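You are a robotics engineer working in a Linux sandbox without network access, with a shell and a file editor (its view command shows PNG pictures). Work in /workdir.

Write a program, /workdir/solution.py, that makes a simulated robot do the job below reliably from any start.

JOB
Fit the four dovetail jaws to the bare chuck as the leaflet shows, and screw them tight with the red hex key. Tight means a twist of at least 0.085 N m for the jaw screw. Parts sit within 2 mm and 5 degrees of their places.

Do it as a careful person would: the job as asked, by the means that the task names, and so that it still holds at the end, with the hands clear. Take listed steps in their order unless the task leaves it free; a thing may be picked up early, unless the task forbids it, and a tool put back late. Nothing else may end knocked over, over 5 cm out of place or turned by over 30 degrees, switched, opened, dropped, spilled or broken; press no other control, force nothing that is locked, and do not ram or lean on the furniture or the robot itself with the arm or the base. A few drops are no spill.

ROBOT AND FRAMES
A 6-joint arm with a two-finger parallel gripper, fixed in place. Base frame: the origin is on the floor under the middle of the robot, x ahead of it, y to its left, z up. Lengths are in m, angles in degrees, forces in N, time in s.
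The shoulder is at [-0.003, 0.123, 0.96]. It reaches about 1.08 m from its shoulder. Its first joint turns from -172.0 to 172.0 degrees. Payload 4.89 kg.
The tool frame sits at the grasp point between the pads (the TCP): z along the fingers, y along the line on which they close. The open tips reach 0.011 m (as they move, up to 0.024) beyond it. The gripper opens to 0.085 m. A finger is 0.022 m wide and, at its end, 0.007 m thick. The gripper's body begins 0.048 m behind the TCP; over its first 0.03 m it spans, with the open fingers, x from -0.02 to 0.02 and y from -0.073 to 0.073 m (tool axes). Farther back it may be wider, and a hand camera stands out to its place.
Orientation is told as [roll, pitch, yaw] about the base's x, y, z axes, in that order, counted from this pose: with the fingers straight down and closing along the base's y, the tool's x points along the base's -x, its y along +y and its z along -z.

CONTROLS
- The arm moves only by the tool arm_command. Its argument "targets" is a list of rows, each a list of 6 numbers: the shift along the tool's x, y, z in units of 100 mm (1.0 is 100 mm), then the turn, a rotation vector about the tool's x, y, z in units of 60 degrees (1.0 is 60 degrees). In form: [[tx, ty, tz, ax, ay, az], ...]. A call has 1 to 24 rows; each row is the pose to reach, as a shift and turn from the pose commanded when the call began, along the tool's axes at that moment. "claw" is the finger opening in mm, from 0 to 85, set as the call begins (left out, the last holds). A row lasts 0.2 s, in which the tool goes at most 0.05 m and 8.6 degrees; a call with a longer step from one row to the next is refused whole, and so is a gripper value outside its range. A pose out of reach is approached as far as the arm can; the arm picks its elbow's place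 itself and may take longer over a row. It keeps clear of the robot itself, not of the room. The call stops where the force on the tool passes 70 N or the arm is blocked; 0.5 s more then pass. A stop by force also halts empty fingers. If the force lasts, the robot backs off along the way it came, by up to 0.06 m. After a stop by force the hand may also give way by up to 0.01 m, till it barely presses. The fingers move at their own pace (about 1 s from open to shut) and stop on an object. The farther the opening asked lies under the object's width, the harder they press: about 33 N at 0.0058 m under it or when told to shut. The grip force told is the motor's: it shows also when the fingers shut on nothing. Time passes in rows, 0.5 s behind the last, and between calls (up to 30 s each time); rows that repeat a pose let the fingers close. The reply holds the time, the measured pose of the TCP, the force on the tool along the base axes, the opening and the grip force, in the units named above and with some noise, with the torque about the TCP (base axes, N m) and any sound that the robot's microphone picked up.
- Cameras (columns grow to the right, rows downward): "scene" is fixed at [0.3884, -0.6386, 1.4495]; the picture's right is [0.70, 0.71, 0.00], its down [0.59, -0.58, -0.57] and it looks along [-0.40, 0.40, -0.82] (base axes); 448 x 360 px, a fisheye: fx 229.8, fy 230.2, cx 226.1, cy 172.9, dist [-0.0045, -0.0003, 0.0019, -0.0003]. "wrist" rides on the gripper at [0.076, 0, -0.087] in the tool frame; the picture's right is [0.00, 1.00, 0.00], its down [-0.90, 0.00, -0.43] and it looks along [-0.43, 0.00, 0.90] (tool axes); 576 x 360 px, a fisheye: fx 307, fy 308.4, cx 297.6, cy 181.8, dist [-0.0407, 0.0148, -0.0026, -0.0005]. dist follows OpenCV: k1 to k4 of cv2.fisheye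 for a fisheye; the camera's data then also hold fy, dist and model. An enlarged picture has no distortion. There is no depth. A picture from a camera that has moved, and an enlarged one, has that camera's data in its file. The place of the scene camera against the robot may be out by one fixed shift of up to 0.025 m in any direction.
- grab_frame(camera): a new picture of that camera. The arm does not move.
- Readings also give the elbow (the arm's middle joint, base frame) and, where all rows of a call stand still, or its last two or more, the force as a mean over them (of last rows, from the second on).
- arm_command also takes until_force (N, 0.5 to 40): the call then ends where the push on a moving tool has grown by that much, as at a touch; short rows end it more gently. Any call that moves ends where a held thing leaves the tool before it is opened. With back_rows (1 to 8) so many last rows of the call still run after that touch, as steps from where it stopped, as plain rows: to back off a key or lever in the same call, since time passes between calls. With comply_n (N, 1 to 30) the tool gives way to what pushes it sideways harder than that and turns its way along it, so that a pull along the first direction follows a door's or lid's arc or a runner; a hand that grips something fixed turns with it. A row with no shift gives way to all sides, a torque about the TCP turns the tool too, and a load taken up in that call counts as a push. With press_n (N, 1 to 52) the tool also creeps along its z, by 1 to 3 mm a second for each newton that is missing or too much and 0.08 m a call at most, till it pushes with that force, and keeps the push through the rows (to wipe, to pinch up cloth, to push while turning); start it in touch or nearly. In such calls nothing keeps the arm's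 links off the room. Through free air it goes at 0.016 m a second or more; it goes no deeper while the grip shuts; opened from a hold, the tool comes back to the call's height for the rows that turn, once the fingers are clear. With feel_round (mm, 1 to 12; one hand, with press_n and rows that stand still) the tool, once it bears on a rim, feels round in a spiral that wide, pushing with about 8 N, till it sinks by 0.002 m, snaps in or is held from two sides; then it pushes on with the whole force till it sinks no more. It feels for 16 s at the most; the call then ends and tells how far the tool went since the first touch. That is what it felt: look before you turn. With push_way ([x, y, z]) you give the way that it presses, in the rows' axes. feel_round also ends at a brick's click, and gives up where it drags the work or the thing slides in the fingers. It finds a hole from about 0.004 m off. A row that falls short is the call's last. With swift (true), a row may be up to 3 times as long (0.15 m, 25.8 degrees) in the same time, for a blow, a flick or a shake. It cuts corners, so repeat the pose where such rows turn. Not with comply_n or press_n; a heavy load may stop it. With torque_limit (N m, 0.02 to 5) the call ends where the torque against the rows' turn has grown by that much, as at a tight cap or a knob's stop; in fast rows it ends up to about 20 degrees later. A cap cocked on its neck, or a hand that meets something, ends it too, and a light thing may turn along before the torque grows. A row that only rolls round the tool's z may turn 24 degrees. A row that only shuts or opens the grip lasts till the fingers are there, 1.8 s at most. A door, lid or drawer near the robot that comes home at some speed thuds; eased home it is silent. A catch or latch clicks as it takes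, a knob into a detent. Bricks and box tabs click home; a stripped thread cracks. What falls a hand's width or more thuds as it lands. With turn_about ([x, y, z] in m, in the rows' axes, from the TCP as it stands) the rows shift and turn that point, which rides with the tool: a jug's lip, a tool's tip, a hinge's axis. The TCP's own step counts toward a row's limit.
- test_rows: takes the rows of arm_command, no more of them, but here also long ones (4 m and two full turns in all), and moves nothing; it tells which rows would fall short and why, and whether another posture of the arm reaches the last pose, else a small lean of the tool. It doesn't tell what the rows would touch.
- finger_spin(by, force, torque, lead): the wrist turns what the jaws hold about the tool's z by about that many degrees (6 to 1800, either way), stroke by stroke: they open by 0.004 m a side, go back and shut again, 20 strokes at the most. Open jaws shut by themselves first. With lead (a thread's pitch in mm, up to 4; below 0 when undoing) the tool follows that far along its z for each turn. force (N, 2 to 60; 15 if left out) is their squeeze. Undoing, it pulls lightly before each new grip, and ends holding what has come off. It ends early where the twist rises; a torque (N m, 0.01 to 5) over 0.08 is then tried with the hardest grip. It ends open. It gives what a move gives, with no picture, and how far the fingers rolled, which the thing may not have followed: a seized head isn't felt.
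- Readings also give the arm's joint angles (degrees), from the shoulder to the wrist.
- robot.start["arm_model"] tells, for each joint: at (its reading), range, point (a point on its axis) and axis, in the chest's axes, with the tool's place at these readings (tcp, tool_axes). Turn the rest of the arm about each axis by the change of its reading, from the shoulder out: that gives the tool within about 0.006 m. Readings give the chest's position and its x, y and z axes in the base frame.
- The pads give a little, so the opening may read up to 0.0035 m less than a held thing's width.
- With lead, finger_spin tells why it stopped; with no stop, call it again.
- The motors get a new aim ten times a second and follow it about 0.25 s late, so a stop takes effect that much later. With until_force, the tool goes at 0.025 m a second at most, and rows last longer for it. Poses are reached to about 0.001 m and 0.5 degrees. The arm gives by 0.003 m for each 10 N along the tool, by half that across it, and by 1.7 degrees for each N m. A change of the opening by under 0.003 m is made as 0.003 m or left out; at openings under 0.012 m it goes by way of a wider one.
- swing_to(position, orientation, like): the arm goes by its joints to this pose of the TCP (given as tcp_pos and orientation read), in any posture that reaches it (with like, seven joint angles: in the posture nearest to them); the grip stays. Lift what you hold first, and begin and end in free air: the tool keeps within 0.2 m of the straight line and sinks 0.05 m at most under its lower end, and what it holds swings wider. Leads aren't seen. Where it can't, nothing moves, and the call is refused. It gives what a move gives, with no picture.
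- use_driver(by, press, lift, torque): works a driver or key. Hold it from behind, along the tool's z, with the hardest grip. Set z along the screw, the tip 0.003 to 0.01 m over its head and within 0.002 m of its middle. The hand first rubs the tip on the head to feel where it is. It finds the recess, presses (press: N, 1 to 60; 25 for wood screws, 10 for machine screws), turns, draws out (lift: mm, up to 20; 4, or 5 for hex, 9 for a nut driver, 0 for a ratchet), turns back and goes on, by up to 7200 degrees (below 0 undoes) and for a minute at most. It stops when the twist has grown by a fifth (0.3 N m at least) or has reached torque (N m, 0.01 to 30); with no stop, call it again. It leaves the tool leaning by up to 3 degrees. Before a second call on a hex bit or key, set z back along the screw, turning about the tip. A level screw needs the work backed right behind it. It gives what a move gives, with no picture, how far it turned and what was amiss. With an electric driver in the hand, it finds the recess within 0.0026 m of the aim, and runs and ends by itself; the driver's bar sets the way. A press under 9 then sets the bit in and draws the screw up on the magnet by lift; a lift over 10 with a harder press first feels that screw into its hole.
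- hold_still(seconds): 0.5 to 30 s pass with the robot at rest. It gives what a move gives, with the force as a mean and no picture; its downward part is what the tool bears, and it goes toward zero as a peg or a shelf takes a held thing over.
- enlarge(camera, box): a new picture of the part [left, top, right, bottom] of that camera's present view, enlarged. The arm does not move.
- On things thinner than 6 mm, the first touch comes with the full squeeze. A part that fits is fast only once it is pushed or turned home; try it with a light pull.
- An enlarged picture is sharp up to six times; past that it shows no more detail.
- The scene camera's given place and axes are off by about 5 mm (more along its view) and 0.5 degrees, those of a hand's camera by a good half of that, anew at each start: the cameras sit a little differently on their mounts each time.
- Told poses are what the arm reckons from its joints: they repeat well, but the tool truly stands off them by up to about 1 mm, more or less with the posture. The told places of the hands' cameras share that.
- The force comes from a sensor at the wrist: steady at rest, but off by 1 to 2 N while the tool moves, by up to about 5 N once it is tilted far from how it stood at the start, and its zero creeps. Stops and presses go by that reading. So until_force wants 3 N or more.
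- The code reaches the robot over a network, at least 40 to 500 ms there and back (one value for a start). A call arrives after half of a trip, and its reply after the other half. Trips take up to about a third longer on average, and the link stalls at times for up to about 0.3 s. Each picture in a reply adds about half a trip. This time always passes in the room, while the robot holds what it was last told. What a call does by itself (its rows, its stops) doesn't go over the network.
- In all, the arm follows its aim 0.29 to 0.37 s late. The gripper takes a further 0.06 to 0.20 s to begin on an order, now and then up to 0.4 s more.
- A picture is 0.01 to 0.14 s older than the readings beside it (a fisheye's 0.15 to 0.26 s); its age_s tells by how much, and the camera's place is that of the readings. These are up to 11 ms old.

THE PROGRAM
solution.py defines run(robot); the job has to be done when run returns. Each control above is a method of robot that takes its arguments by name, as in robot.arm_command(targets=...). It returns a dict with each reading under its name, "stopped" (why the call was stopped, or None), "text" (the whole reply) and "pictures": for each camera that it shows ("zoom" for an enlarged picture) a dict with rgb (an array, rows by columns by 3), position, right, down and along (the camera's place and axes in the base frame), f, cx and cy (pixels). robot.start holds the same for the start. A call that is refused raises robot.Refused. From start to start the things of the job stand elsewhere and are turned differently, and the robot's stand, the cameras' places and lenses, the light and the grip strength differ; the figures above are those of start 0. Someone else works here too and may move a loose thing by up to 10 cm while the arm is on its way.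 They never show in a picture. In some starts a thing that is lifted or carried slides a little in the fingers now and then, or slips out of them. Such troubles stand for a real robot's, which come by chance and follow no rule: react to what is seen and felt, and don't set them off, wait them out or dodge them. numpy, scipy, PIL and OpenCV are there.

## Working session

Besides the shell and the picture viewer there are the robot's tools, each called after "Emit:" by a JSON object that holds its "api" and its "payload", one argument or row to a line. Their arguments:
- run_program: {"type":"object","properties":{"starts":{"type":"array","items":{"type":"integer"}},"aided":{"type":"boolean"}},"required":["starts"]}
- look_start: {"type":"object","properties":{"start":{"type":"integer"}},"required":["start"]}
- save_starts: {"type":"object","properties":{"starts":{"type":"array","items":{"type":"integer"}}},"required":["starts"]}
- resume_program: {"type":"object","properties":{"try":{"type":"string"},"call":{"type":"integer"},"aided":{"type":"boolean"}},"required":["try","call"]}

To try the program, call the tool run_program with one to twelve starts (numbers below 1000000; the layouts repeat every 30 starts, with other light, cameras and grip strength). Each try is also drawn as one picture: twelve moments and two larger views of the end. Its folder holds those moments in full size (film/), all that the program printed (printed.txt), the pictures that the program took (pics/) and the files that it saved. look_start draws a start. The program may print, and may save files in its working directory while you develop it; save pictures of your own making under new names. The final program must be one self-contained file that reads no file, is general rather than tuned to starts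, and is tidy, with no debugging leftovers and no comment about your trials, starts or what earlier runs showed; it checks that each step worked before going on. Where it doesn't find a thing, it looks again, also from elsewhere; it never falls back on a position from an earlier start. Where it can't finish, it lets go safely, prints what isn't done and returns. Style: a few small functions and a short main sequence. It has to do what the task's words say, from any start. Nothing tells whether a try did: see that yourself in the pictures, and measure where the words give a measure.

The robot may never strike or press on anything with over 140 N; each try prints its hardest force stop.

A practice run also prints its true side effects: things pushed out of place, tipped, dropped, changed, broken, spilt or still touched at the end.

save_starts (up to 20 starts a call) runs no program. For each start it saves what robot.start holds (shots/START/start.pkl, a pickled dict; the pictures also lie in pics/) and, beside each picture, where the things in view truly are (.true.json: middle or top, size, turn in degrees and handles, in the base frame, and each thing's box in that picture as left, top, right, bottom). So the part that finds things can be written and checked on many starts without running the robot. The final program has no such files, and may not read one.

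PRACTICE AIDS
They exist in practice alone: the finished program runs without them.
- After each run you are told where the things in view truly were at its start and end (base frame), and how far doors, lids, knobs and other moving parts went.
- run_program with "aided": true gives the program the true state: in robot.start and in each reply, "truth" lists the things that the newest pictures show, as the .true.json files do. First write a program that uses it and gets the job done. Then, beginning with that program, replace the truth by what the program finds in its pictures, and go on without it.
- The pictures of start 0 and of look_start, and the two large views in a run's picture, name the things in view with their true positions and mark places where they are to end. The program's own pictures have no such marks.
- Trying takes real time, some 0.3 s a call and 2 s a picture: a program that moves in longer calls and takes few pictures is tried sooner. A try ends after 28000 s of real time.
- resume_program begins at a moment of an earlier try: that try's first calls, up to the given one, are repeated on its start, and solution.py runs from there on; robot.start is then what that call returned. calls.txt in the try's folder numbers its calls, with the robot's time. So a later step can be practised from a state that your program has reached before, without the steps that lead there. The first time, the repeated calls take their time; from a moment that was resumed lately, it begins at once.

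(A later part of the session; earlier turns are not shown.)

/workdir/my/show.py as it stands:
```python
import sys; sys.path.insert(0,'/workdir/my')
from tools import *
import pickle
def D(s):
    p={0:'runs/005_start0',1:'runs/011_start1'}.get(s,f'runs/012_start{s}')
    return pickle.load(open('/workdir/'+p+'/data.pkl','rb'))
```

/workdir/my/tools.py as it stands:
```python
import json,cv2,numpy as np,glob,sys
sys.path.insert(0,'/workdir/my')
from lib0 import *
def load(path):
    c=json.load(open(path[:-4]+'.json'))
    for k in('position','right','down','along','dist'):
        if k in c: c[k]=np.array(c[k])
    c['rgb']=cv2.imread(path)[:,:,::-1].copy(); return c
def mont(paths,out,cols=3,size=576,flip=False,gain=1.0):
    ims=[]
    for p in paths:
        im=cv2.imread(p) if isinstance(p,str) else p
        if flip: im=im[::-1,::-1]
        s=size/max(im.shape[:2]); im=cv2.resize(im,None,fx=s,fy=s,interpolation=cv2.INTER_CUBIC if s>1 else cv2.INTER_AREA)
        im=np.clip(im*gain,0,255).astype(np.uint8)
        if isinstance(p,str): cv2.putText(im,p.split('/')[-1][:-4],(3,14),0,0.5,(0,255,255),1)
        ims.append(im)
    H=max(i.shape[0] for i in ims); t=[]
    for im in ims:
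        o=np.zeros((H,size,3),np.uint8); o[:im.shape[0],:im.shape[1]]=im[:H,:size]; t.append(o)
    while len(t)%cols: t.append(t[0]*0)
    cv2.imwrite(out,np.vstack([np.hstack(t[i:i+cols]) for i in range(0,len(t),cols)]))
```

View /workdir/my/v.png

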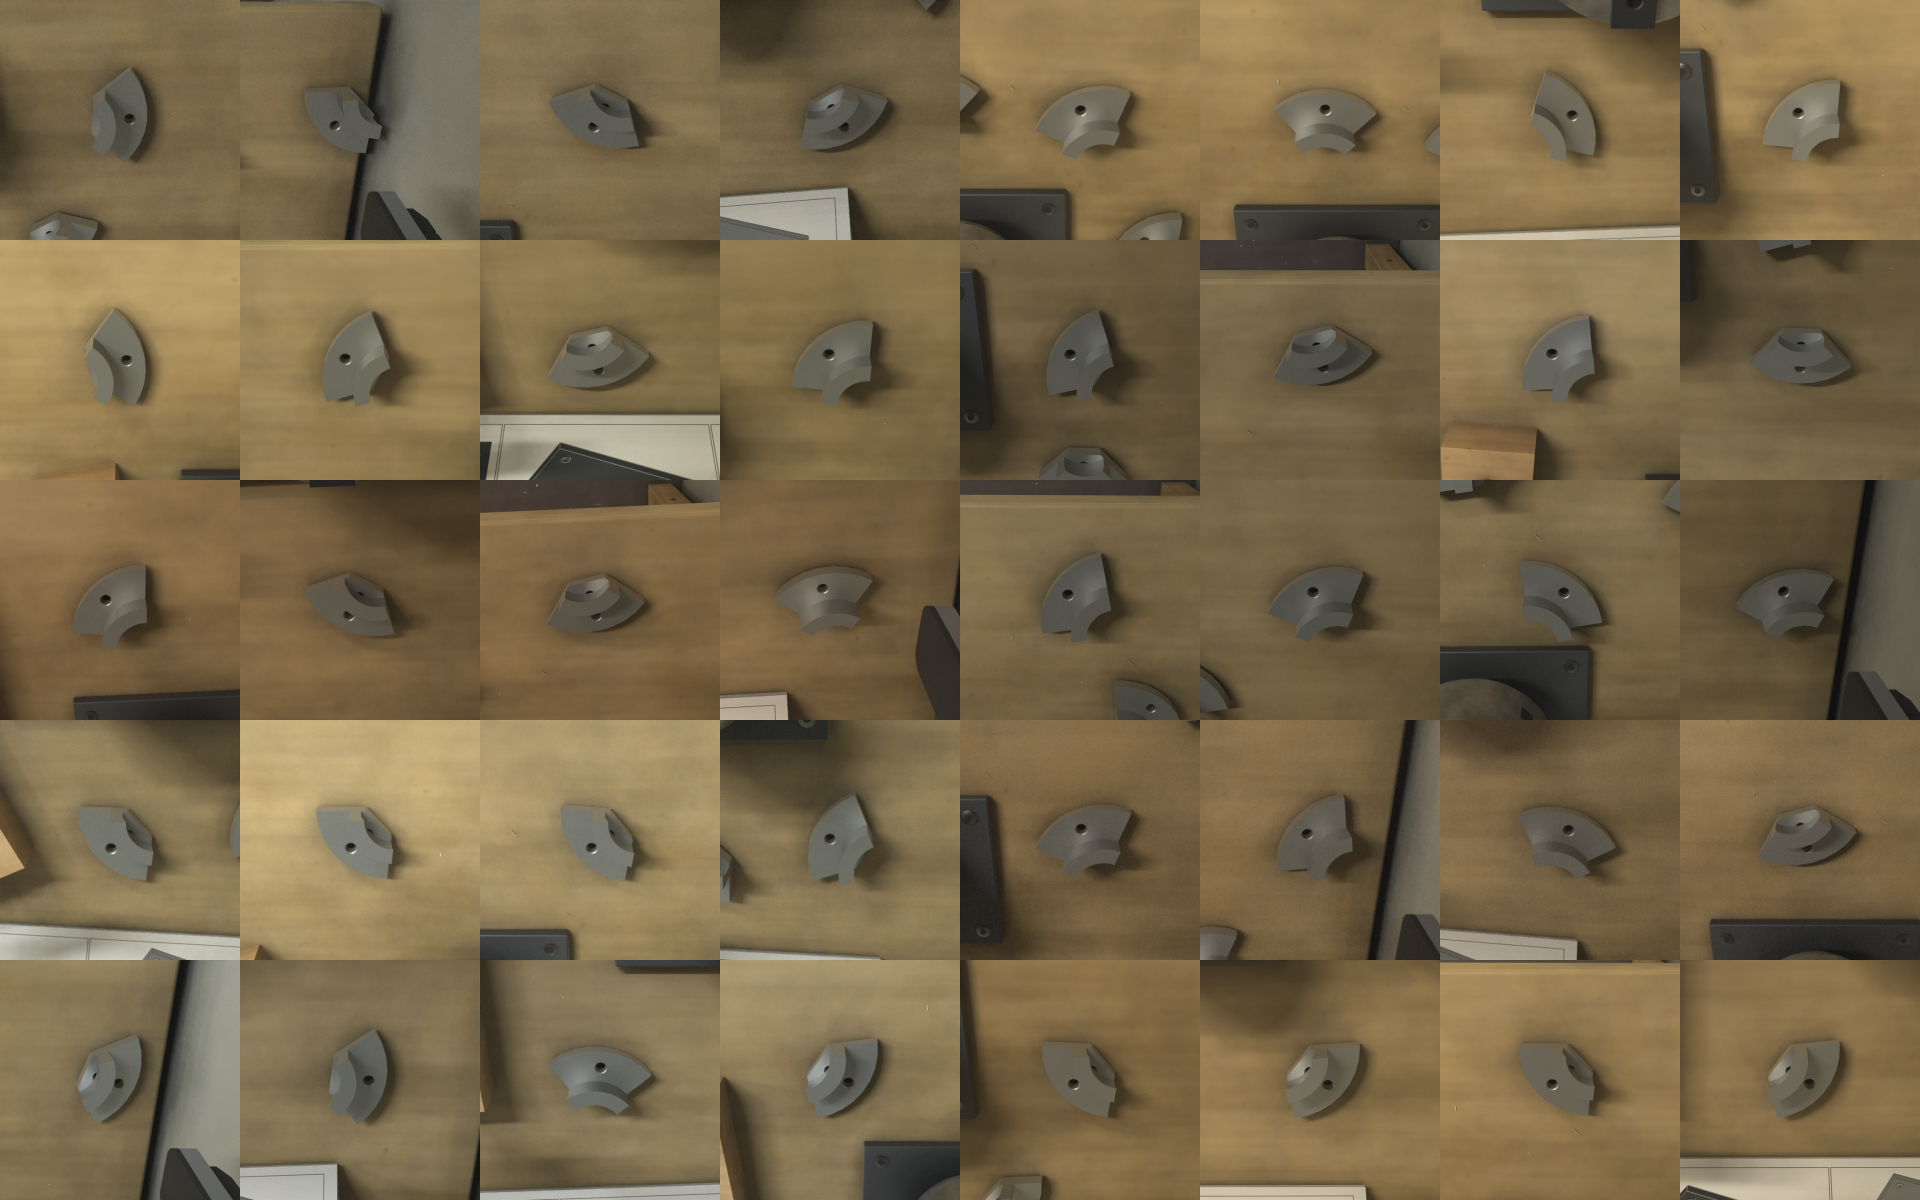

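View /workdir/my/v2.png

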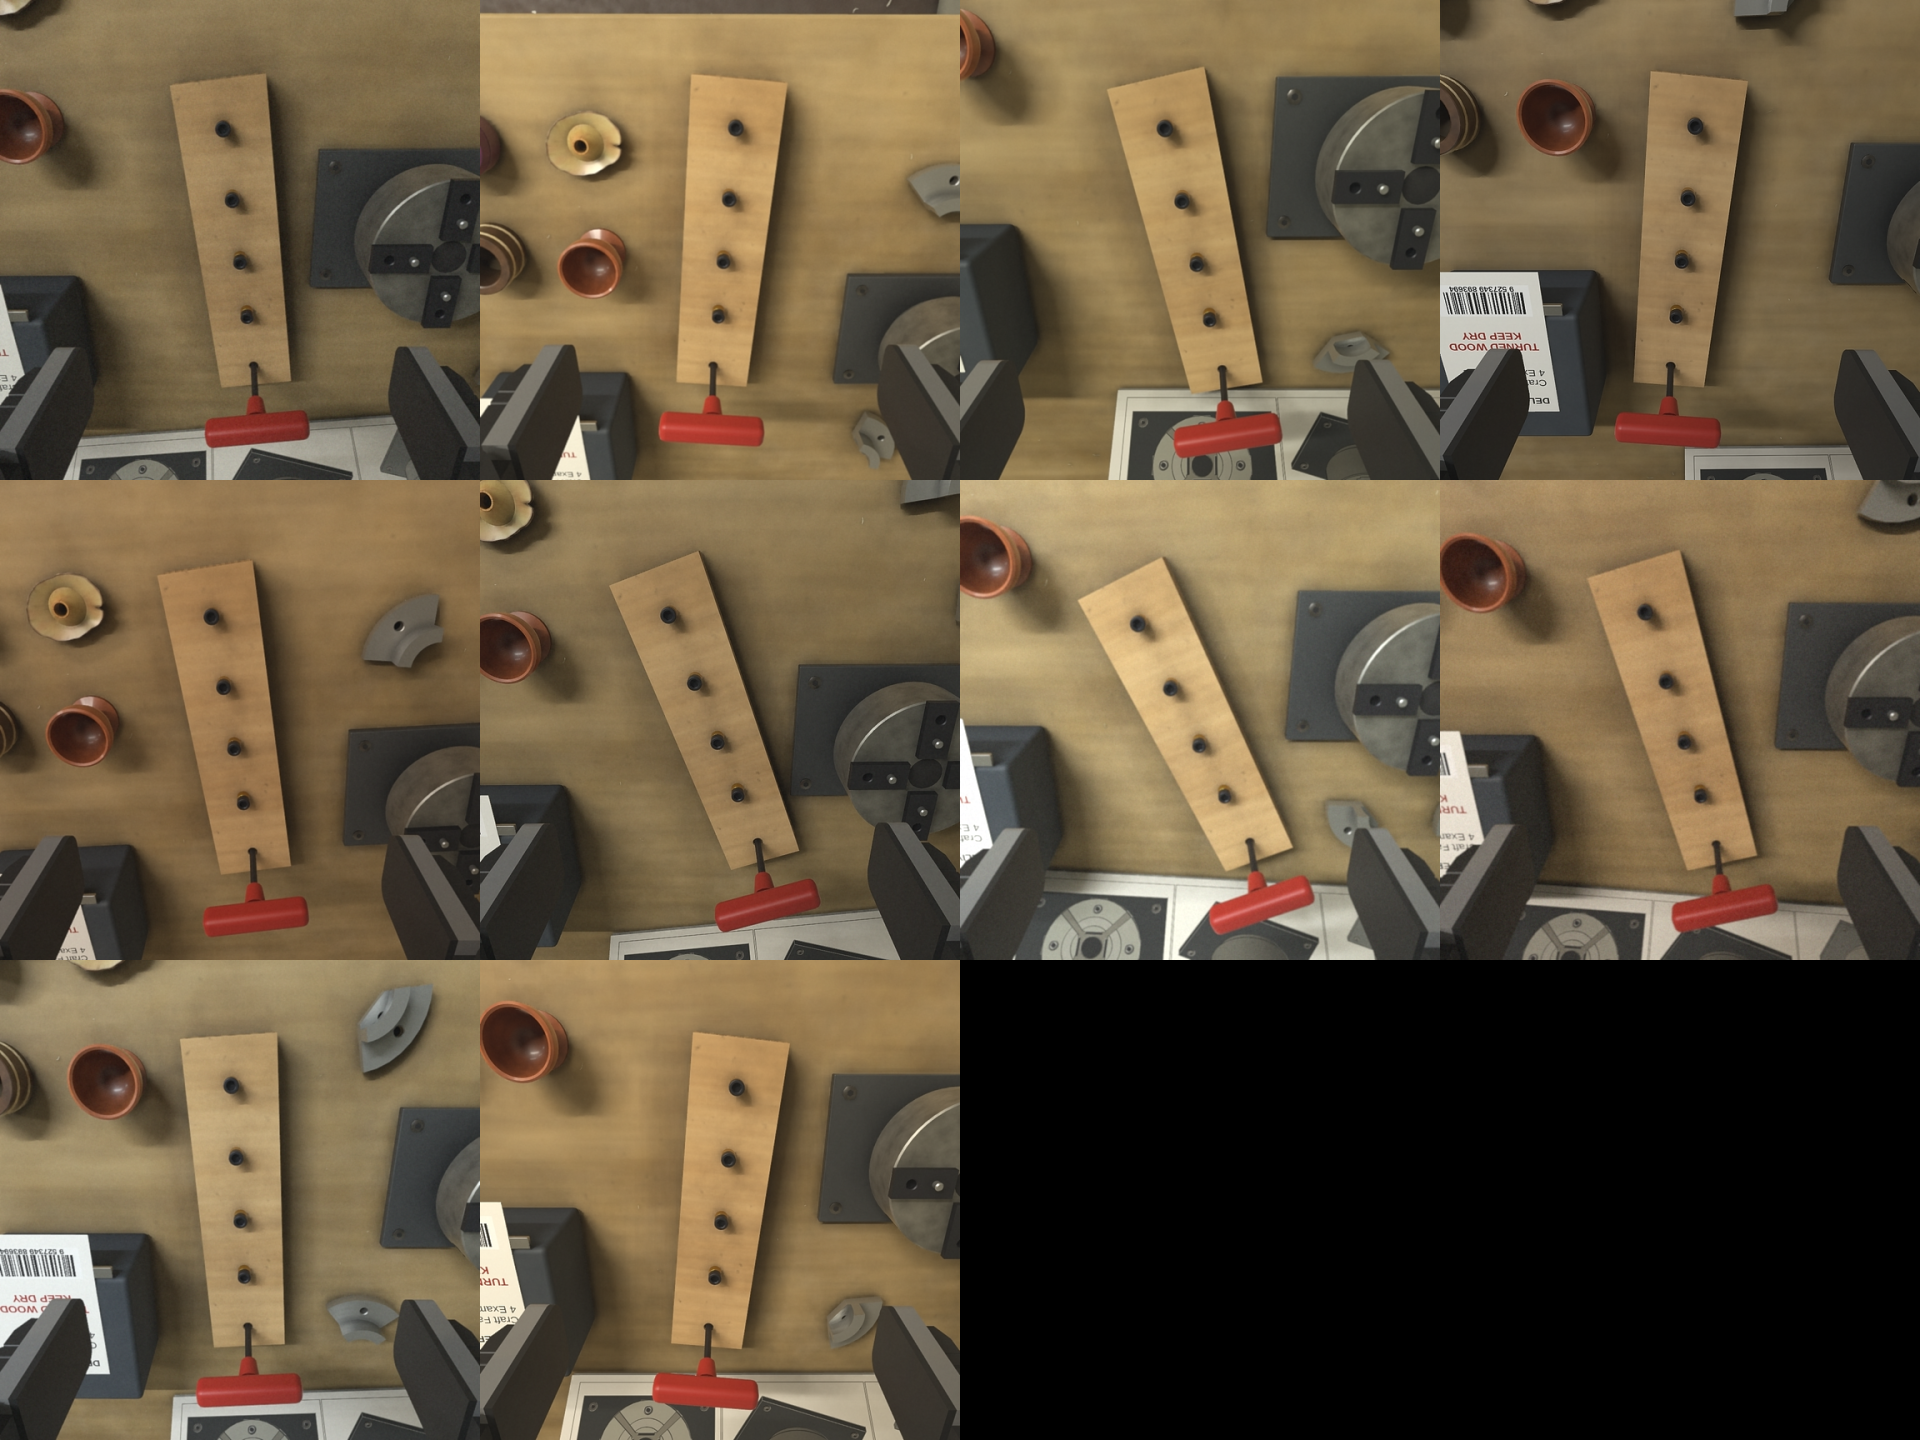

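View /workdir/my/v3.png

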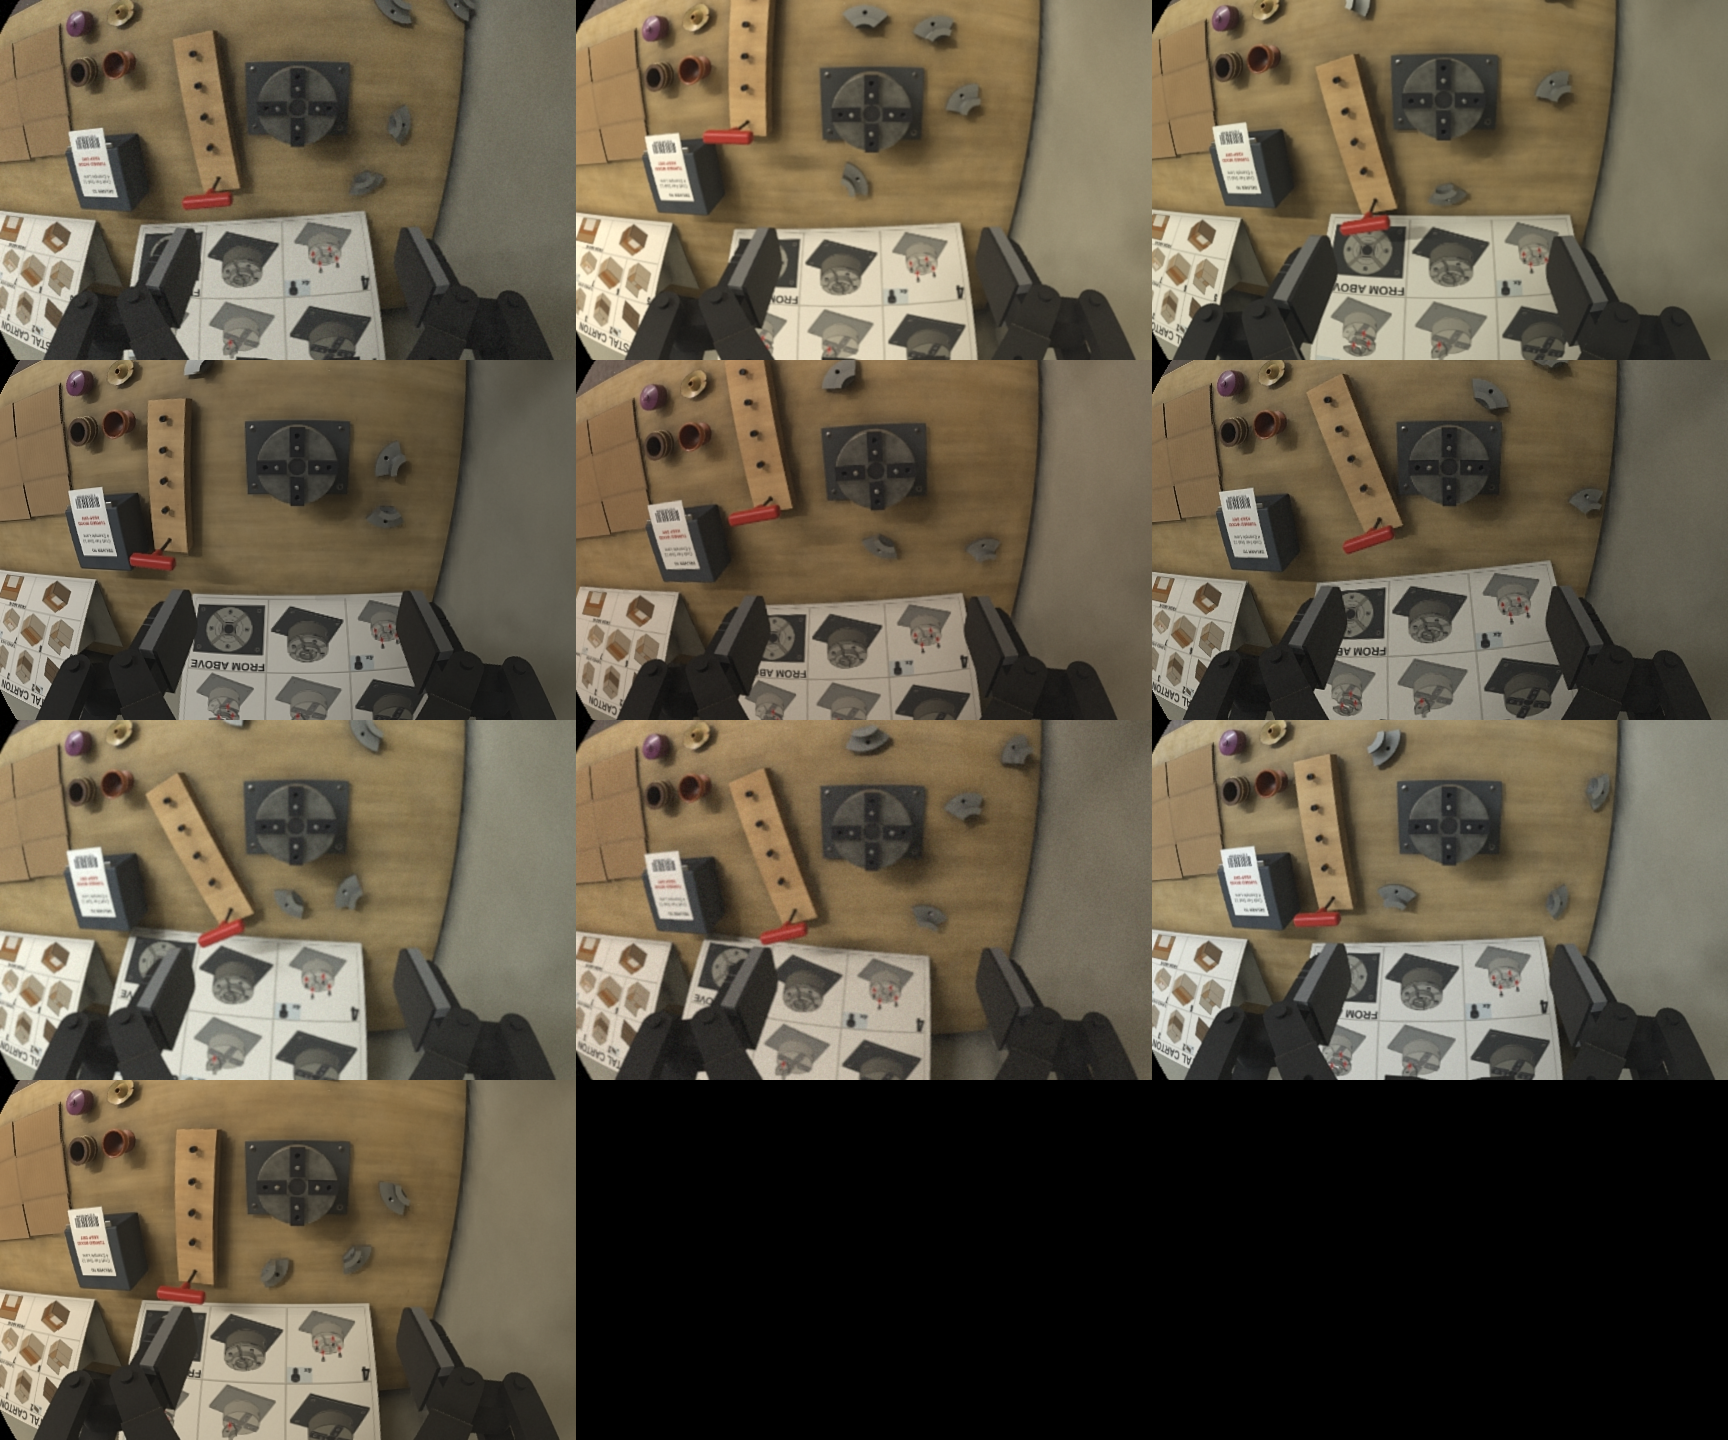

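```bash
cd /workdir; ls runs/006_start0/pics runs/007_start0/pics runs/008_start0; cat runs/008_start0/calls.txt | tail -12 | cut -c1-200; python3 - <<'E'
import sys; sys.path.insert(0,'/workdir/my')
from show import *
ps=sorted(glob.glob('runs/006_start0/pics/*zoom*.png'))+sorted(glob.glob('runs/007_start0/pics/*zoom*.png'))
print(len(ps))
mont(ps,'my/v.png',cols=5,size=384)
for s in range(20):
    st=pickle.load(open(f'shots/{s}/start.pkl','rb')); print(s,st['chest position'],st['tcp_pos'],st['orientation'],st['joint angles'][0])
d=D(2)
for t in d[3]['truth']: print(t)
E
```

```text
runs/006_start0/pics:
000_scene.json
000_scene.png
000_wrist.json
000_wrist.png
006_zoom.json
006_zoom.png
009_zoom.json
009_zoom.png
011_zoom.json
011_zoom.png
013_zoom.json
013_zoom.png
020_zoom.json
020_zoom.png
026_zoom.json
026_zoom.png
029_zoom.json
029_zoom.png
032_zoom.json
032_zoom.png

runs/007_start0/pics:
033_zoom.json
033_zoom.png
038_zoom.json
038_zoom.png
042_zoom.json
042_zoom.png
046_zoom.json
046_zoom.png
051_zoom.json
051_zoom.png
053_zoom.json
053_zoom.png
058_zoom.json
058_zoom.png
062_zoom.json
062_zoom.png
067_zoom.json
067_zoom.png
073_zoom.json
073_zoom.png
076_zoom.json
076_zoom.png

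runs/008_start0:
calls.txt
film
film.png
pics
printed.txt
solution.py
51 83.4 s arm_command
52 85.5 s arm_command
53 85.8 s enlarge
54 87.3 s arm_command
55 90.7 s arm_command
56 92.0 s arm_command
57 92.2 s enlarge
58 152.4 s use_driver
59 152.7 s enlarge
60 203.6 s use_driver
61 203.8 s enlarge
62 205.2 s hold_still
19
0 [0.0, -0.0001, 0.9601] [0.4277, 0.3369, 1.0536] [0.0, 0.0, -0.1] 26.9
1 [0.0001, 0.0001, 0.9599] [0.4017, 0.2317, 1.0148] [-0.1, 0.1, 0.0] 15.2
2 [-0.0, 0.0, 0.9601] [0.299, 0.2473, 1.035] [0.0, 0.0, 0.0] 23.1
3 [0.0, -0.0001, 0.96] [0.5629, -0.2433, 1.0913] [0.1, 0.0, 0.1] -39.7
4 [0.0, -0.0001, 0.96] [0.6196, 0.1223, 1.0291] [-0.3, 0.1, -0.1] -1.1
5 [-0.0, -0.0, 0.9598] [0.5549, 0.2376, 1.0504] [-0.1, 0.1, 0.0] 11.6
6 [-0.0, 0.0, 0.9601] [0.4201, 0.4135, 1.0339] [0.0, 0.0, 0.0] 34.8
7 [-0.0001, 0.0001, 0.96] [0.3016, 0.3207, 1.0598] [0.0, 0.0, 0.0] 33.5
8 [-0.0001, 0.0, 0.9599] [0.5438, 0.1264, 1.1066] [0.0, 0.0, 0.0] -0.9
9 [0.0, -0.0, 0.9602] [0.6038, 0.0614, 1.1204] [0.0, 0.0, 0.0] -7.7
10 [-0.0001, -0.0, 0.96] [0.6074, -0.1932, 1.0323] [0.0, -0.1, 0.0] -32.8
11 [0.0001, 0.0001, 0.9599] [0.5569, 0.1096, 1.0776] [0.0, -0.1, 0.0] -2.9
12 [-0.0002, 0.0001, 0.96] [0.5073, -0.2239, 1.0891] [-0.1, 0.0, 0.0] -42.1
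13 [0.0001, -0.0, 0.96] [0.2781, 0.3692, 1.0594] [-0.1, 0.1, 0.0] 41.3
14 [0.0001, -0.0001, 0.96] [0.3984, -0.1735, 1.0489] [-0.1, 0.1, 0.0] -47.7
15 [0.0002, -0.0001, 0.96] [0.4313, -0.0399, 1.0379] [-0.2, -0.1, 0.0] -27.1
16 [-0.0, -0.0001, 0.9599] [0.6351, -0.0009, 1.0679] [0.0, 0.0, 0.0] -13.5
17 [0.0001, -0.0, 0.9598] [0.5438, 0.1365, 1.0295] [0.0, 0.0, 0.0] 0.3
18 [0.0001, 0.0001, 0.96] [0.3955, 0.2849, 1.04] [0.1, 0.1, 0.0] 22.6
19 [-0.0001, -0.0001, 0.9599] [0.5604, -0.0118, 1.0653] [0.0, 0.1, -0.1] -16.9
{'name': 'dovetail jaw', 'centre': [0.666, 0.163, 0.753], 'size': [0.035, 0.064, 0.027], 'yaw': -158.0, 'tilt': 0, 'foot_top_z': [0.74, 0.767]}
{'name': 'dovetail jaw', 'centre': [0.652, 0.065, 0.753], 'size': [0.035, 0.064, 0.027], 'yaw': 178.0, 'tilt': 0, 'foot_top_z': [0.74, 0.767]}
{'name': 'dovetail jaw', 'centre': [0.902, 0.047, 0.753], 'size': [0.035, 0.064, 0.027], 'yaw': 119.0, 'tilt': 0, 'foot_top_z': [0.74, 0.767]}
{'name': 'dovetail jaw', 'centre': [0.768, 0.211, 0.753], 'size': [0.035, 0.064, 0.027], 'yaw': -140.0, 'tilt': 0, 'foot_top_z': [0.74, 0.767]}
{'name': 'jaw screw', 'centre': [0.605, -0.095, 0.774], 'size': [0.01, 0.01, 0.018], 'yaw': 175.0, 'tilt': 0, 'foot_top_z': [0.765, 0.783]}
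{'name': 'jaw screw', 'centre': [0.651, -0.099, 0.774], 'size': [0.01, 0.01, 0.018], 'yaw': 175.0, 'tilt': 0, 'foot_top_z': [0.765, 0.783]}
{'name': 'jaw screw', 'centre': [0.697, -0.103, 0.774], 'size': [0.01, 0.01, 0.018], 'yaw': 175.0, 'tilt': 0, 'foot_top_z': [0.765, 0.783]}
{'name': 'jaw screw', 'centre': [0.743, -0.107, 0.774], 'size': [0.01, 0.01, 0.018], 'yaw': 175.0, 'tilt': 0, 'foot_top_z': [0.765, 0.783]}
{'name': 'red hex key', 'centre': [0.797, -0.111, 0.797], 'size': [0.072, 0.016, 0.106], 'yaw': -95.0, 'tilt': 0, 'foot_top_z': [0.744, 0.85]}
{'name': 'screw rack', 'centre': [0.697, -0.103, 0.758], 'size': [0.06, 0.24, 0.037], 'yaw': -95.0, 'tilt': 0, 'foot_top_z': [0.74, 0.777]}
{'name': 'chuck jaws leaflet', 'centre': [1.093, 0.026, 0.873], 'size': [0.42, 0.193, 0.265], 'yaw': -87.0, 'tilt': 0, 'foot_top_z': [0.74, 1.005]}
{'name': 'address label', 'centre': [0.85, -0.25, 0.815], 'size': [0.076, 0.114, 0.0], 'yaw': -90.0, 'tilt': 0, 'foot_top_z': [0.814, 0.816]}
{'name': 'cherry egg cup', 'centre': [0.705, -0.2, 0.76], 'size': [0.045, 0.044, 0.04], 'yaw': -90.0, 'tilt': 0, 'foot_top_z': [0.74, 0.78]}
```

View /workdir/my/v.png

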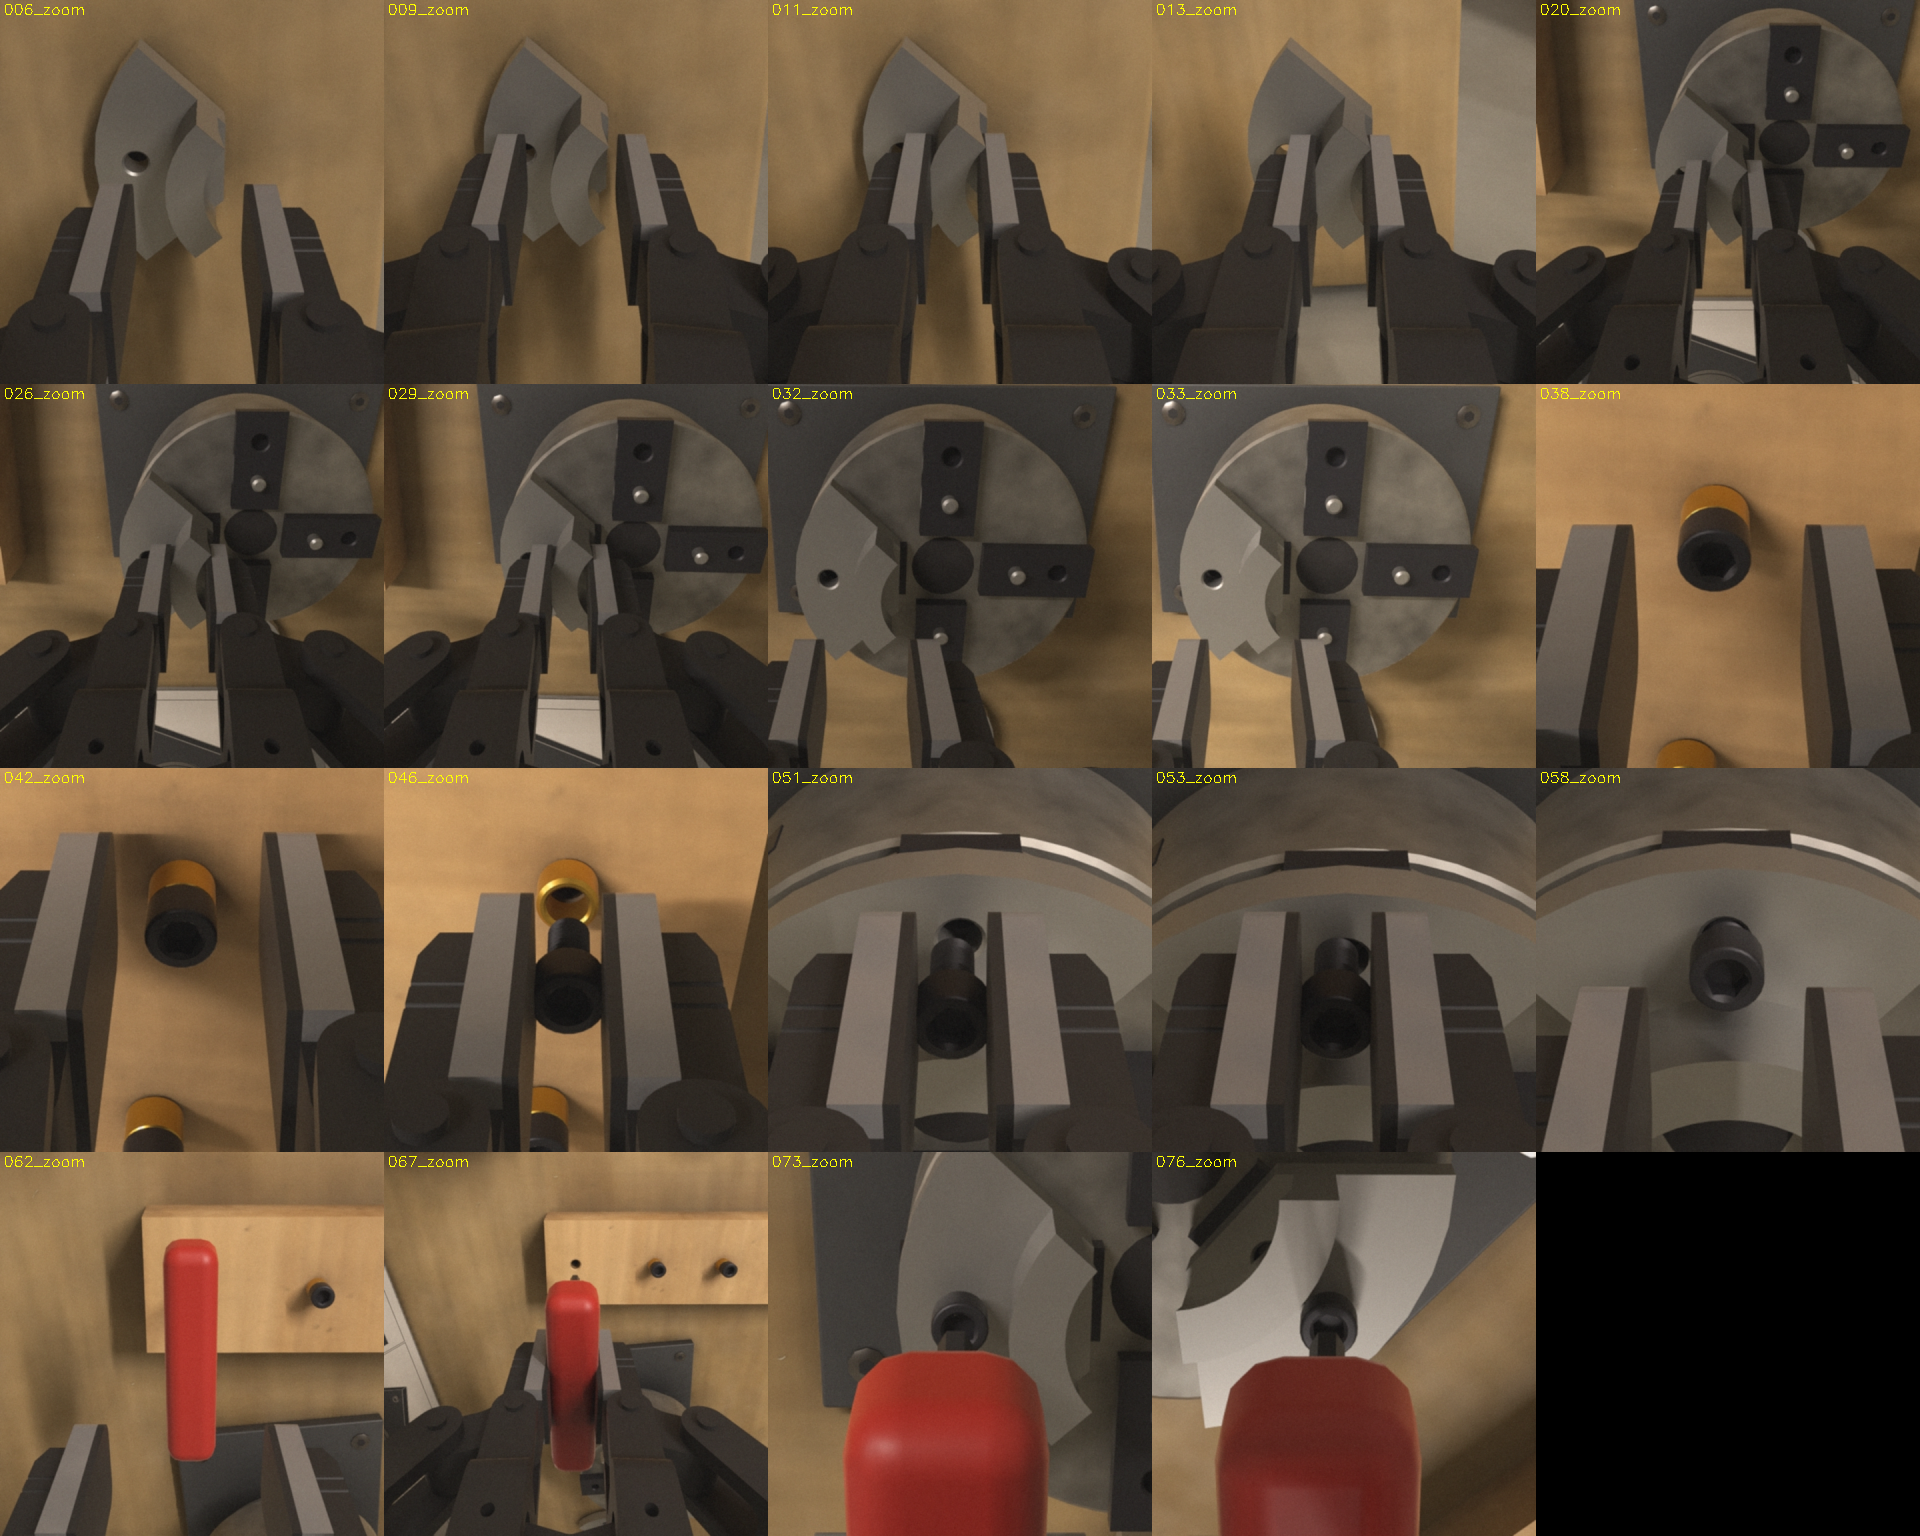

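```bash
mkdir -p /workdir/src; cd /workdir; cat > src/a_vision.py <<'E'
"""Fits the four dovetail jaws to the chuck, sets their screws and tightens them with the red hex key.

Poses are 4 x 4 matrices in the base frame; lengths are in m and angles in degrees.
"""
import itertools

import cv2
import numpy as np
from numpy.linalg import inv, norm
from scipy.ndimage import gaussian_filter1d
from scipy.optimize import least_squares
from scipy.spatial.transform import Rotation

MM = 0.001
BENCH_Z, SLIDE_Z, RACKED_SCREW_Z, RACKED_KEY_Z = 0.740, 0.818, 0.783, 0.850   # heights of top faces
CAMERA = (0.076, 0, -0.087)                                                   # in the tool frame
DOWN = np.diag([-1.0, 1, -1, 1])                                              # fingers straight down


class Unfinished(Exception):
    """A step of the job could not be done."""


# ---------------------------------------------------------------- geometry

def pose(x=0.0, y=0.0, z=0.0, roll=0.0, pitch=0.0, yaw=0.0):
    result = np.eye(4)
    result[:3, :3] = Rotation.from_euler("xyz", [roll, pitch, yaw], degrees=True).as_matrix()
    result[:3, 3] = x, y, z
    return result


def placed(frame, points):
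    return np.asarray(points) @ frame[:3, :3].T + frame[:3, 3]


def heading(vector):
    return np.degrees(np.arctan2(vector[1], vector[0]))


def wrapped(angle, period=360):
    return (angle + period / 2) % period - period / 2


def gap(a, b):
    return norm(a[:2, 3] - b[:2, 3])


def square(half, step):
    """A flat grid of points round the origin."""
    ticks = np.arange(-round(half / step), round(half / step) + 1) * step
    return np.stack(np.meshgrid(ticks, ticks, [0.0], indexing="ij"), -1)[:, :, 0]


def arc(x, radius, start, end):
    angles = np.radians(np.linspace(start, end, 13))
    return [(x + radius * np.cos(a), radius * np.sin(a)) for a in angles]


def box(x0, x1, half):
    return [(x0, -half), (x1, -half), (x1, half), (x0, half), (x0, -half)]


def outline(corners, top, foot=None, spacing=1.5):
    """Edge points of a prism along an anticlockwise line (mm), as rows x, y, top, foot, normal."""
    rows = []
    for a, b in zip(np.array(corners[:-1], float), np.array(corners[1:], float)):
        count = max(1, int(norm(b - a) / spacing))
        dx, dy = (b - a) / norm(b - a)
        for share in (np.arange(count) + 0.5) / count:
            rows.append([*np.array([*(a + share * (b - a)), top, top if foot is None else foot]) * MM, dy, -dx])
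    return np.array(rows)


# A jaw's origin lies under it, on the axis of the chuck that it is fitted to; x points outward.
# The origins of the chuck, a screw and the key lie in the middle of their tops.
SLIDES = np.vstack([outline([(x * c - y * s, x * s + y * c) for x, y in line], 0, -5, 3)
                    for c, s in ((1, 0), (0, 1), (-1, 0), (0, -1))
                    for line in ([(15, -9), (46, -9)], [(46, 9), (15, 9)], [(13, 7), (13, -7)])])
FLANGE = outline([(25.5, -20.2)] + arc(4, 47.1, -43, 43) + [(25.5, 20.2)], 11)
WALL = outline(arc(4, 27.4, -43, 43) + arc(4, 18.2, 43, -43) + [(24.0, -18.7)], 27)
HOLE = outline(arc(40, 3.1, 360, 0), 10.3)
JAW = np.vstack([FLANGE, WALL, HOLE])
HEAD = outline(arc(0, 4.85, 0, 360), -0.5, -6, 1)
HANDLE = np.vstack([outline(line, -2.5, -13.5) for line in
                    ([(-30, -7.8), (30, -7.8)], [(30, 7.8), (-30, 7.8)], [(35, -4), (35, 4)], [(-35, 4), (-35, -4)])])


def cross_pattern(x, y):
    return np.where(np.hypot(x, y) < 46, np.minimum(abs(x), abs(y)) < 9.8, np.nan)


def jaw_pattern(x, y):
    radius, slant = np.hypot(x + 29.5, y), abs(y) * 0.731 - (x + 29.5) * 0.682
    outside = np.maximum(np.maximum(radius - 47, 16 - radius), slant)
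    return np.where(outside < 10, outside < 0, np.nan)


def head_pattern(x, y):
    return np.where(np.hypot(x, y) < 9, np.hypot(x, y) < 5, np.nan)


def handle_pattern(x, y):
    outside = np.maximum(abs(x) - 37, abs(y) - 9)
    return np.where(outside < 12, outside < 0, np.nan)


# ---------------------------------------------------------------- seeing

# Weights on the logarithms of red, green and blue.
DARK, GREY, RED = np.array([-0.33, -0.34, -0.33]), np.array([-1.0, 0, 1]), np.array([1.0, -1, 0])


class View:
    """A picture of the wrist camera; error is how the camera truly sits on its mount."""

    def __init__(self, picture, tool, error):
        self.lens, self.tool = picture, tool
        self.image = np.log(cv2.GaussianBlur(picture["rgb"].astype(np.float32), (0, 0), 0.8) + 10)
        self.told = np.eye(4)
        self.told[:3] = np.array([picture[key] for key in ("right", "down", "along", "position")]).T
        self.pose = self.mounted(error)

    def mounted(self, error):
        mount = self.tool @ pose(*CAMERA)
        return mount @ error @ inv(mount) @ self.told

    def colours(self, points):
        """Log colours at a 2-D array of points in the camera's frame, and which of them are in view."""
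        u, v = pixels(self.lens, points)
        height, width = self.image.shape[:2]
        seen = (points[..., 2] > 0) & (u > 0) & (u < width - 1) & (v > 0) & (v < height - 1)
        if self.lens.get("model") == "fisheye":
            seen &= (v < 220) | (abs(u - self.lens["cx"]) < 90)      # the open fingers hide the rest
        return cv2.remap(self.image, np.float32(u), np.float32(v), cv2.INTER_LINEAR, None, cv2.BORDER_REPLICATE), seen

    def from_above(self, frame, grid):
        return self.colours(placed(inv(self.pose) @ frame, grid))


def pixels(lens, points):
    x, y, z = np.moveaxis(points, -1, 0)
    scale = 1 / np.maximum(z, 1e-6)
    if lens.get("model") == "fisheye":
        radius = np.hypot(x, y) + 1e-9
        angle = np.arctan2(radius, z)
        scale = angle * np.polyval([*lens["dist"][::-1], 1], angle ** 2) / radius
    return lens["cx"] + lens["f"] * x * scale, lens["cy"] + lens.get("fy", lens["f"]) * y * scale


def spot(view, frame, half, step, pattern, colour, yaws=(0,), count=1):
    """The best matches of a flat pattern in the frame's plane, as (correlation, pose)."""
    grid, patch = square(half, step), square(0.05, step) / MM
    colours, seen = view.from_above(frame, grid)
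    image, scores = np.float32(colours @ colour), []
    for yaw in yaws:
        shape = pattern(*np.moveaxis(placed(pose(yaw=-yaw), patch), -1, 0)[:2])
        mask = np.float32(np.isfinite(shape))
        mask, shape = mask / mask.sum(), np.nan_to_num((shape - np.nanmean(shape)) / np.nanstd(shape))
        mean, power, cover, match = (cv2.filter2D(layer, -1, np.float32(kernel)) for layer, kernel in (
            (image, mask), (image ** 2, mask), (np.float32(seen), mask), (image, shape * mask)))
        scores.append(match / np.sqrt(abs(power - mean ** 2) + 0.06 ** 2) * (cover > 0.9))
    best, found = np.max(scores, 0), []
    for _ in range(count):
        at = np.unravel_index(best.argmax(), best.shape)
        found.append((best[at], frame @ pose(*grid[at], yaw=yaws[np.argmax([s[at] for s in scores])])))
        best[norm(grid - grid[at], axis=-1) < 0.035] = 0
    return found


def edges(view, camera, shape, colour, reach):
    """Searches across a shape's outline; gives its points, their normals and the rays to the edges found."""
    normals = np.pad(shape[:, 4:], ((0, 0), (0, 1)))
    facing = np.sum((camera[:2, 3] - shape[:, :2]) * shape[:, 4:], 1) > 0
    points = np.column_stack([shape[:, :2], np.where(facing, shape[:, 3], shape[:, 2])])
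    across = np.linspace(-1.5 * reach, 1.5 * reach, 61)
    rays = placed(inv(camera), points[:, None] + across[:, None] * normals[:, None])
    colours, seen = view.colours(rays)
    slope = gaussian_filter1d(colours, 3, axis=1, order=1)[:, 10:-10] * 7.5
    strength = np.hypot(slope @ DARK, 1.5 * slope @ GREY) if colour is None else -slope @ colour
    at = (strength * np.exp(-0.5 * (across[10:-10] / reach) ** 2)).argmax(1)
    good = seen.all(1) & (strength.max(1) > 0.04) & (at > 0) & (at < 40)
    return points[good], normals[good], rays[np.arange(len(at)), at + 10][good]


def refine(views, shape, colour, guess, slack, reaches=(2.5, 1.5, 1, 0.8)):
    """Fits an outline to the pictures. Slack: how far the thing may be off (x, y, z in mm, then its three
    angles) and, with six more, the camera. Gives the pose, the share of the outline found, the camera's error."""
    slack = np.pad(slack, (0, 12 - len(slack))) * np.tile([MM, MM, MM, 1, 1, 1], 2)

    def state(free):
        values = slack.copy()
        values[slack > 0] *= free
        thing, error = guess @ pose(*values[:6]), pose(*values[6:])
        return thing, error, [inv(thing) @ (view.mounted(error) if slack[6] else view.pose) for view in views]

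    def misses(free):
        result = []
        for camera, (points, normals, rays) in zip(state(free)[2], found):
            ways = rays @ camera[:3, :3].T
            hits = camera[:3, 3] + ways * ((points[:, 2] - camera[2, 3]) / ways[:, 2])[:, None]
            result.append(np.sum((hits - points) * normals, 1) / MM)
        return np.concatenate(result)

    free = np.zeros(np.count_nonzero(slack))
    for reach in reaches:
        found = [edges(view, camera, shape, colour, reach * MM) for view, camera in zip(views, state(free)[2])]
        free = least_squares(lambda f: np.concatenate([misses(f), 0.3 * f]), free, loss="cauchy", f_scale=reach / 4).x
    thing, error, _ = state(free)
    return thing, np.sum(abs(misses(free)) < 0.35) / (len(shape) * len(views)), error
E
cat > my/off.py <<'E'
import sys; sys.path.insert(0,'/workdir/my'); sys.path.insert(0,'/workdir/src')
from show import D,mont,load,pickle,glob
from a_vision import *
def T(v):
    t=np.eye(4); t[:3,:3]=v['R']; t[:3,3]=v['p']; return t
def V(v,err=np.eye(4)): return View(v['zoom'],T(v),err)
def six(t): return np.r_[t[:3,3]*1000,Rotation.from_matrix(t[:3,:3]).as_euler('xyz',degrees=True)]
def draw(view,thing,shape,gain=1.5,crop=None):
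    im=np.clip(view.lens['rgb'][:,:,::-1]*gain,0,255).astype(np.uint8).copy()
    cam=inv(thing)@view.pose
    facing = np.sum((cam[:2, 3] - shape[:, :2]) * shape[:, 4:], 1) > 0
    P=np.column_stack([shape[:, :2], np.where(facing, shape[:, 3], shape[:, 2])])
    u,v=pixels(view.lens,placed(inv(cam),P))
    for a,b in zip(u,v): cv2.circle(im,(int(a*16),int(b*16)),12,(0,255,0),-1,cv2.LINE_AA,4)
    if crop:
        h=int(max(np.ptp(u),np.ptp(v))*crop); a,b=int((u.max()+u.min())/2),int((v.max()+v.min())/2)
        im=im[max(0,b-h):b+h,max(0,a-h):a+h]
    return im
np.set_printoptions(suppress=True,precision=2,linewidth=200)
E
cat > my/t1.py <<'E'
from off import *
import time
CAL={}
ims=[]
for s in (1,2,3,5,7,9,10,13,15,17):
    d=D(s); t0=time.time()
    sv=[V(v) for v in d if v['tag']=='survey'][-1]
    c=spot(sv,pose(*sv.pose[:2,3],0.816),0.9,0.003,cross_pattern,DARK,range(0,90,6),3)
    vv=V([v for v in d if v['tag']=='verify'][-1])
    sc,ch=spot(vv,c[0][1],0.06,0.001,cross_pattern,DARK,range(-6,7,2))[0]
    ch=ch@pose(z=0.002,yaw=90*round((heading(ch[:,3])-heading(ch[:,0]))/90))
    ch1,sup,_=refine([vv],SLIDES,DARK,ch,[5,5,0,0,0,3])
    print(s,[round(float(x[0]),2) for x in c],round(sc,2),round(sup,2),six(ch1))
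    vs=[V(v) for v in d if v['tag']=='chuck']
    ch=spot(vs[0],ch,0.06,0.001,cross_pattern,DARK,range(-6,7,2))[0][1]
    ch2,sup,err=refine(vs,SLIDES,DARK,ch,[5,5,0,0,0,3, 3,3,3,.5,.5,.5],(6,4,2.5,1.5,1,0.8))
    print('   ',six(ch2),round(sup,2),six(err),round(time.time()-t0,1))
    CAL[s]=(ch2,err)
    if s in(3,7,9): ims+=[draw(V(v,err),ch2,SLIDES) for v in d if v['tag']=='chuck']
pickle.dump(CAL,open('/workdir/my/cal.pkl','wb'))
mont(ims,'/workdir/my/v.png',cols=4,size=480)
E
cd my; python3 t1.py
```

```text
1 [0.83, 0.52, 0.52] 0.79 0.97 [677.64  73.26 818.     0.     0.     0.25]
    [680.12  74.39 818.     0.     0.     0.06] 0.9 [ 2.41  0.03 -0.53 -0.11 -0.54  0.04] 1.1
2 [0.8, 0.47, 0.47] 0.77 0.45 [767.95  77.33 818.     0.     0.     0.08]
    [781.07  74.23 818.     0.     0.    -0.01] 0.93 [ 1.85 -2.61 -2.17 -0.09 -0.29 -0.11] 1.0
3 [0.82, 0.57, 0.51] 0.73 0.94 [840.07  79.96 818.     0.     0.     0.17]
    [830.15  75.44 818.     0.     0.    -0.94] 0.82 [-1.75  4.61  7.8  -0.18 -0.01  1.03] 1.0
5 [0.81, 0.59, 0.59] 0.79 0.96 [780.42 225.36 818.     0.     0.    -0.05]
    [781.02 224.65 818.     0.     0.    -0.15] 0.91 [ 0.08  0.88  1.34  0.13 -0.14  0.16] 1.0
7 [0.57, 0.52, 0.51] -0.0 0.0 [477.97 368.79 818.     0.     0.    48.  ]
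    [482.41 284.06 818.     0.     0.    42.  ] 0.0 [0. 0. 0. 0. 0. 0.] 1.0
9 [0.83, 0.55, 0.55] 0.81 0.98 [730.2  171.28 818.     0.     0.     0.11]
    [730.4  174.22 818.     0.     0.     0.69] 0.83 [-1.28 -0.39  0.98 -0.36  0.06 -0.65] 1.0
10 [0.59, 0.56, 0.55] 0.0 0.0 [ 930.1 -223.9  818.     0.     0.    -6. ]
    [ 864.16 -277.3   818.      0.      0.    -12.  ] 0.0 [0. 0. 0. 0. 0. 0.] 0.9
13 [0.48, 0.47, 0.46] 0.0 0.0 [703.3 369.5 818.    0.    0.   -6. ]
    [636.85 313.52 818.     0.     0.   -11.  ] 0.01 [-0.63 -0.11 -0.67 -0.   -0.07  0.06] 1.1
15 [0.82, 0.6, 0.59] 0.8 0.97 [631.06  75.98 818.     0.     0.    -0.11]
    [631.27  73.98 818.     0.     0.    -0.07] 0.9 [-2.66  0.   -1.46  0.24  0.42 -0.01] 1.0
17 [0.82, 0.59, 0.58] 0.79 0.96 [780.65 124.32 818.     0.     0.    -0.27]
    [780.81 125.26 818.     0.     0.    -0.03] 0.91 [-1.3   0.04  0.84  0.03  0.08 -0.21] 1.0
```

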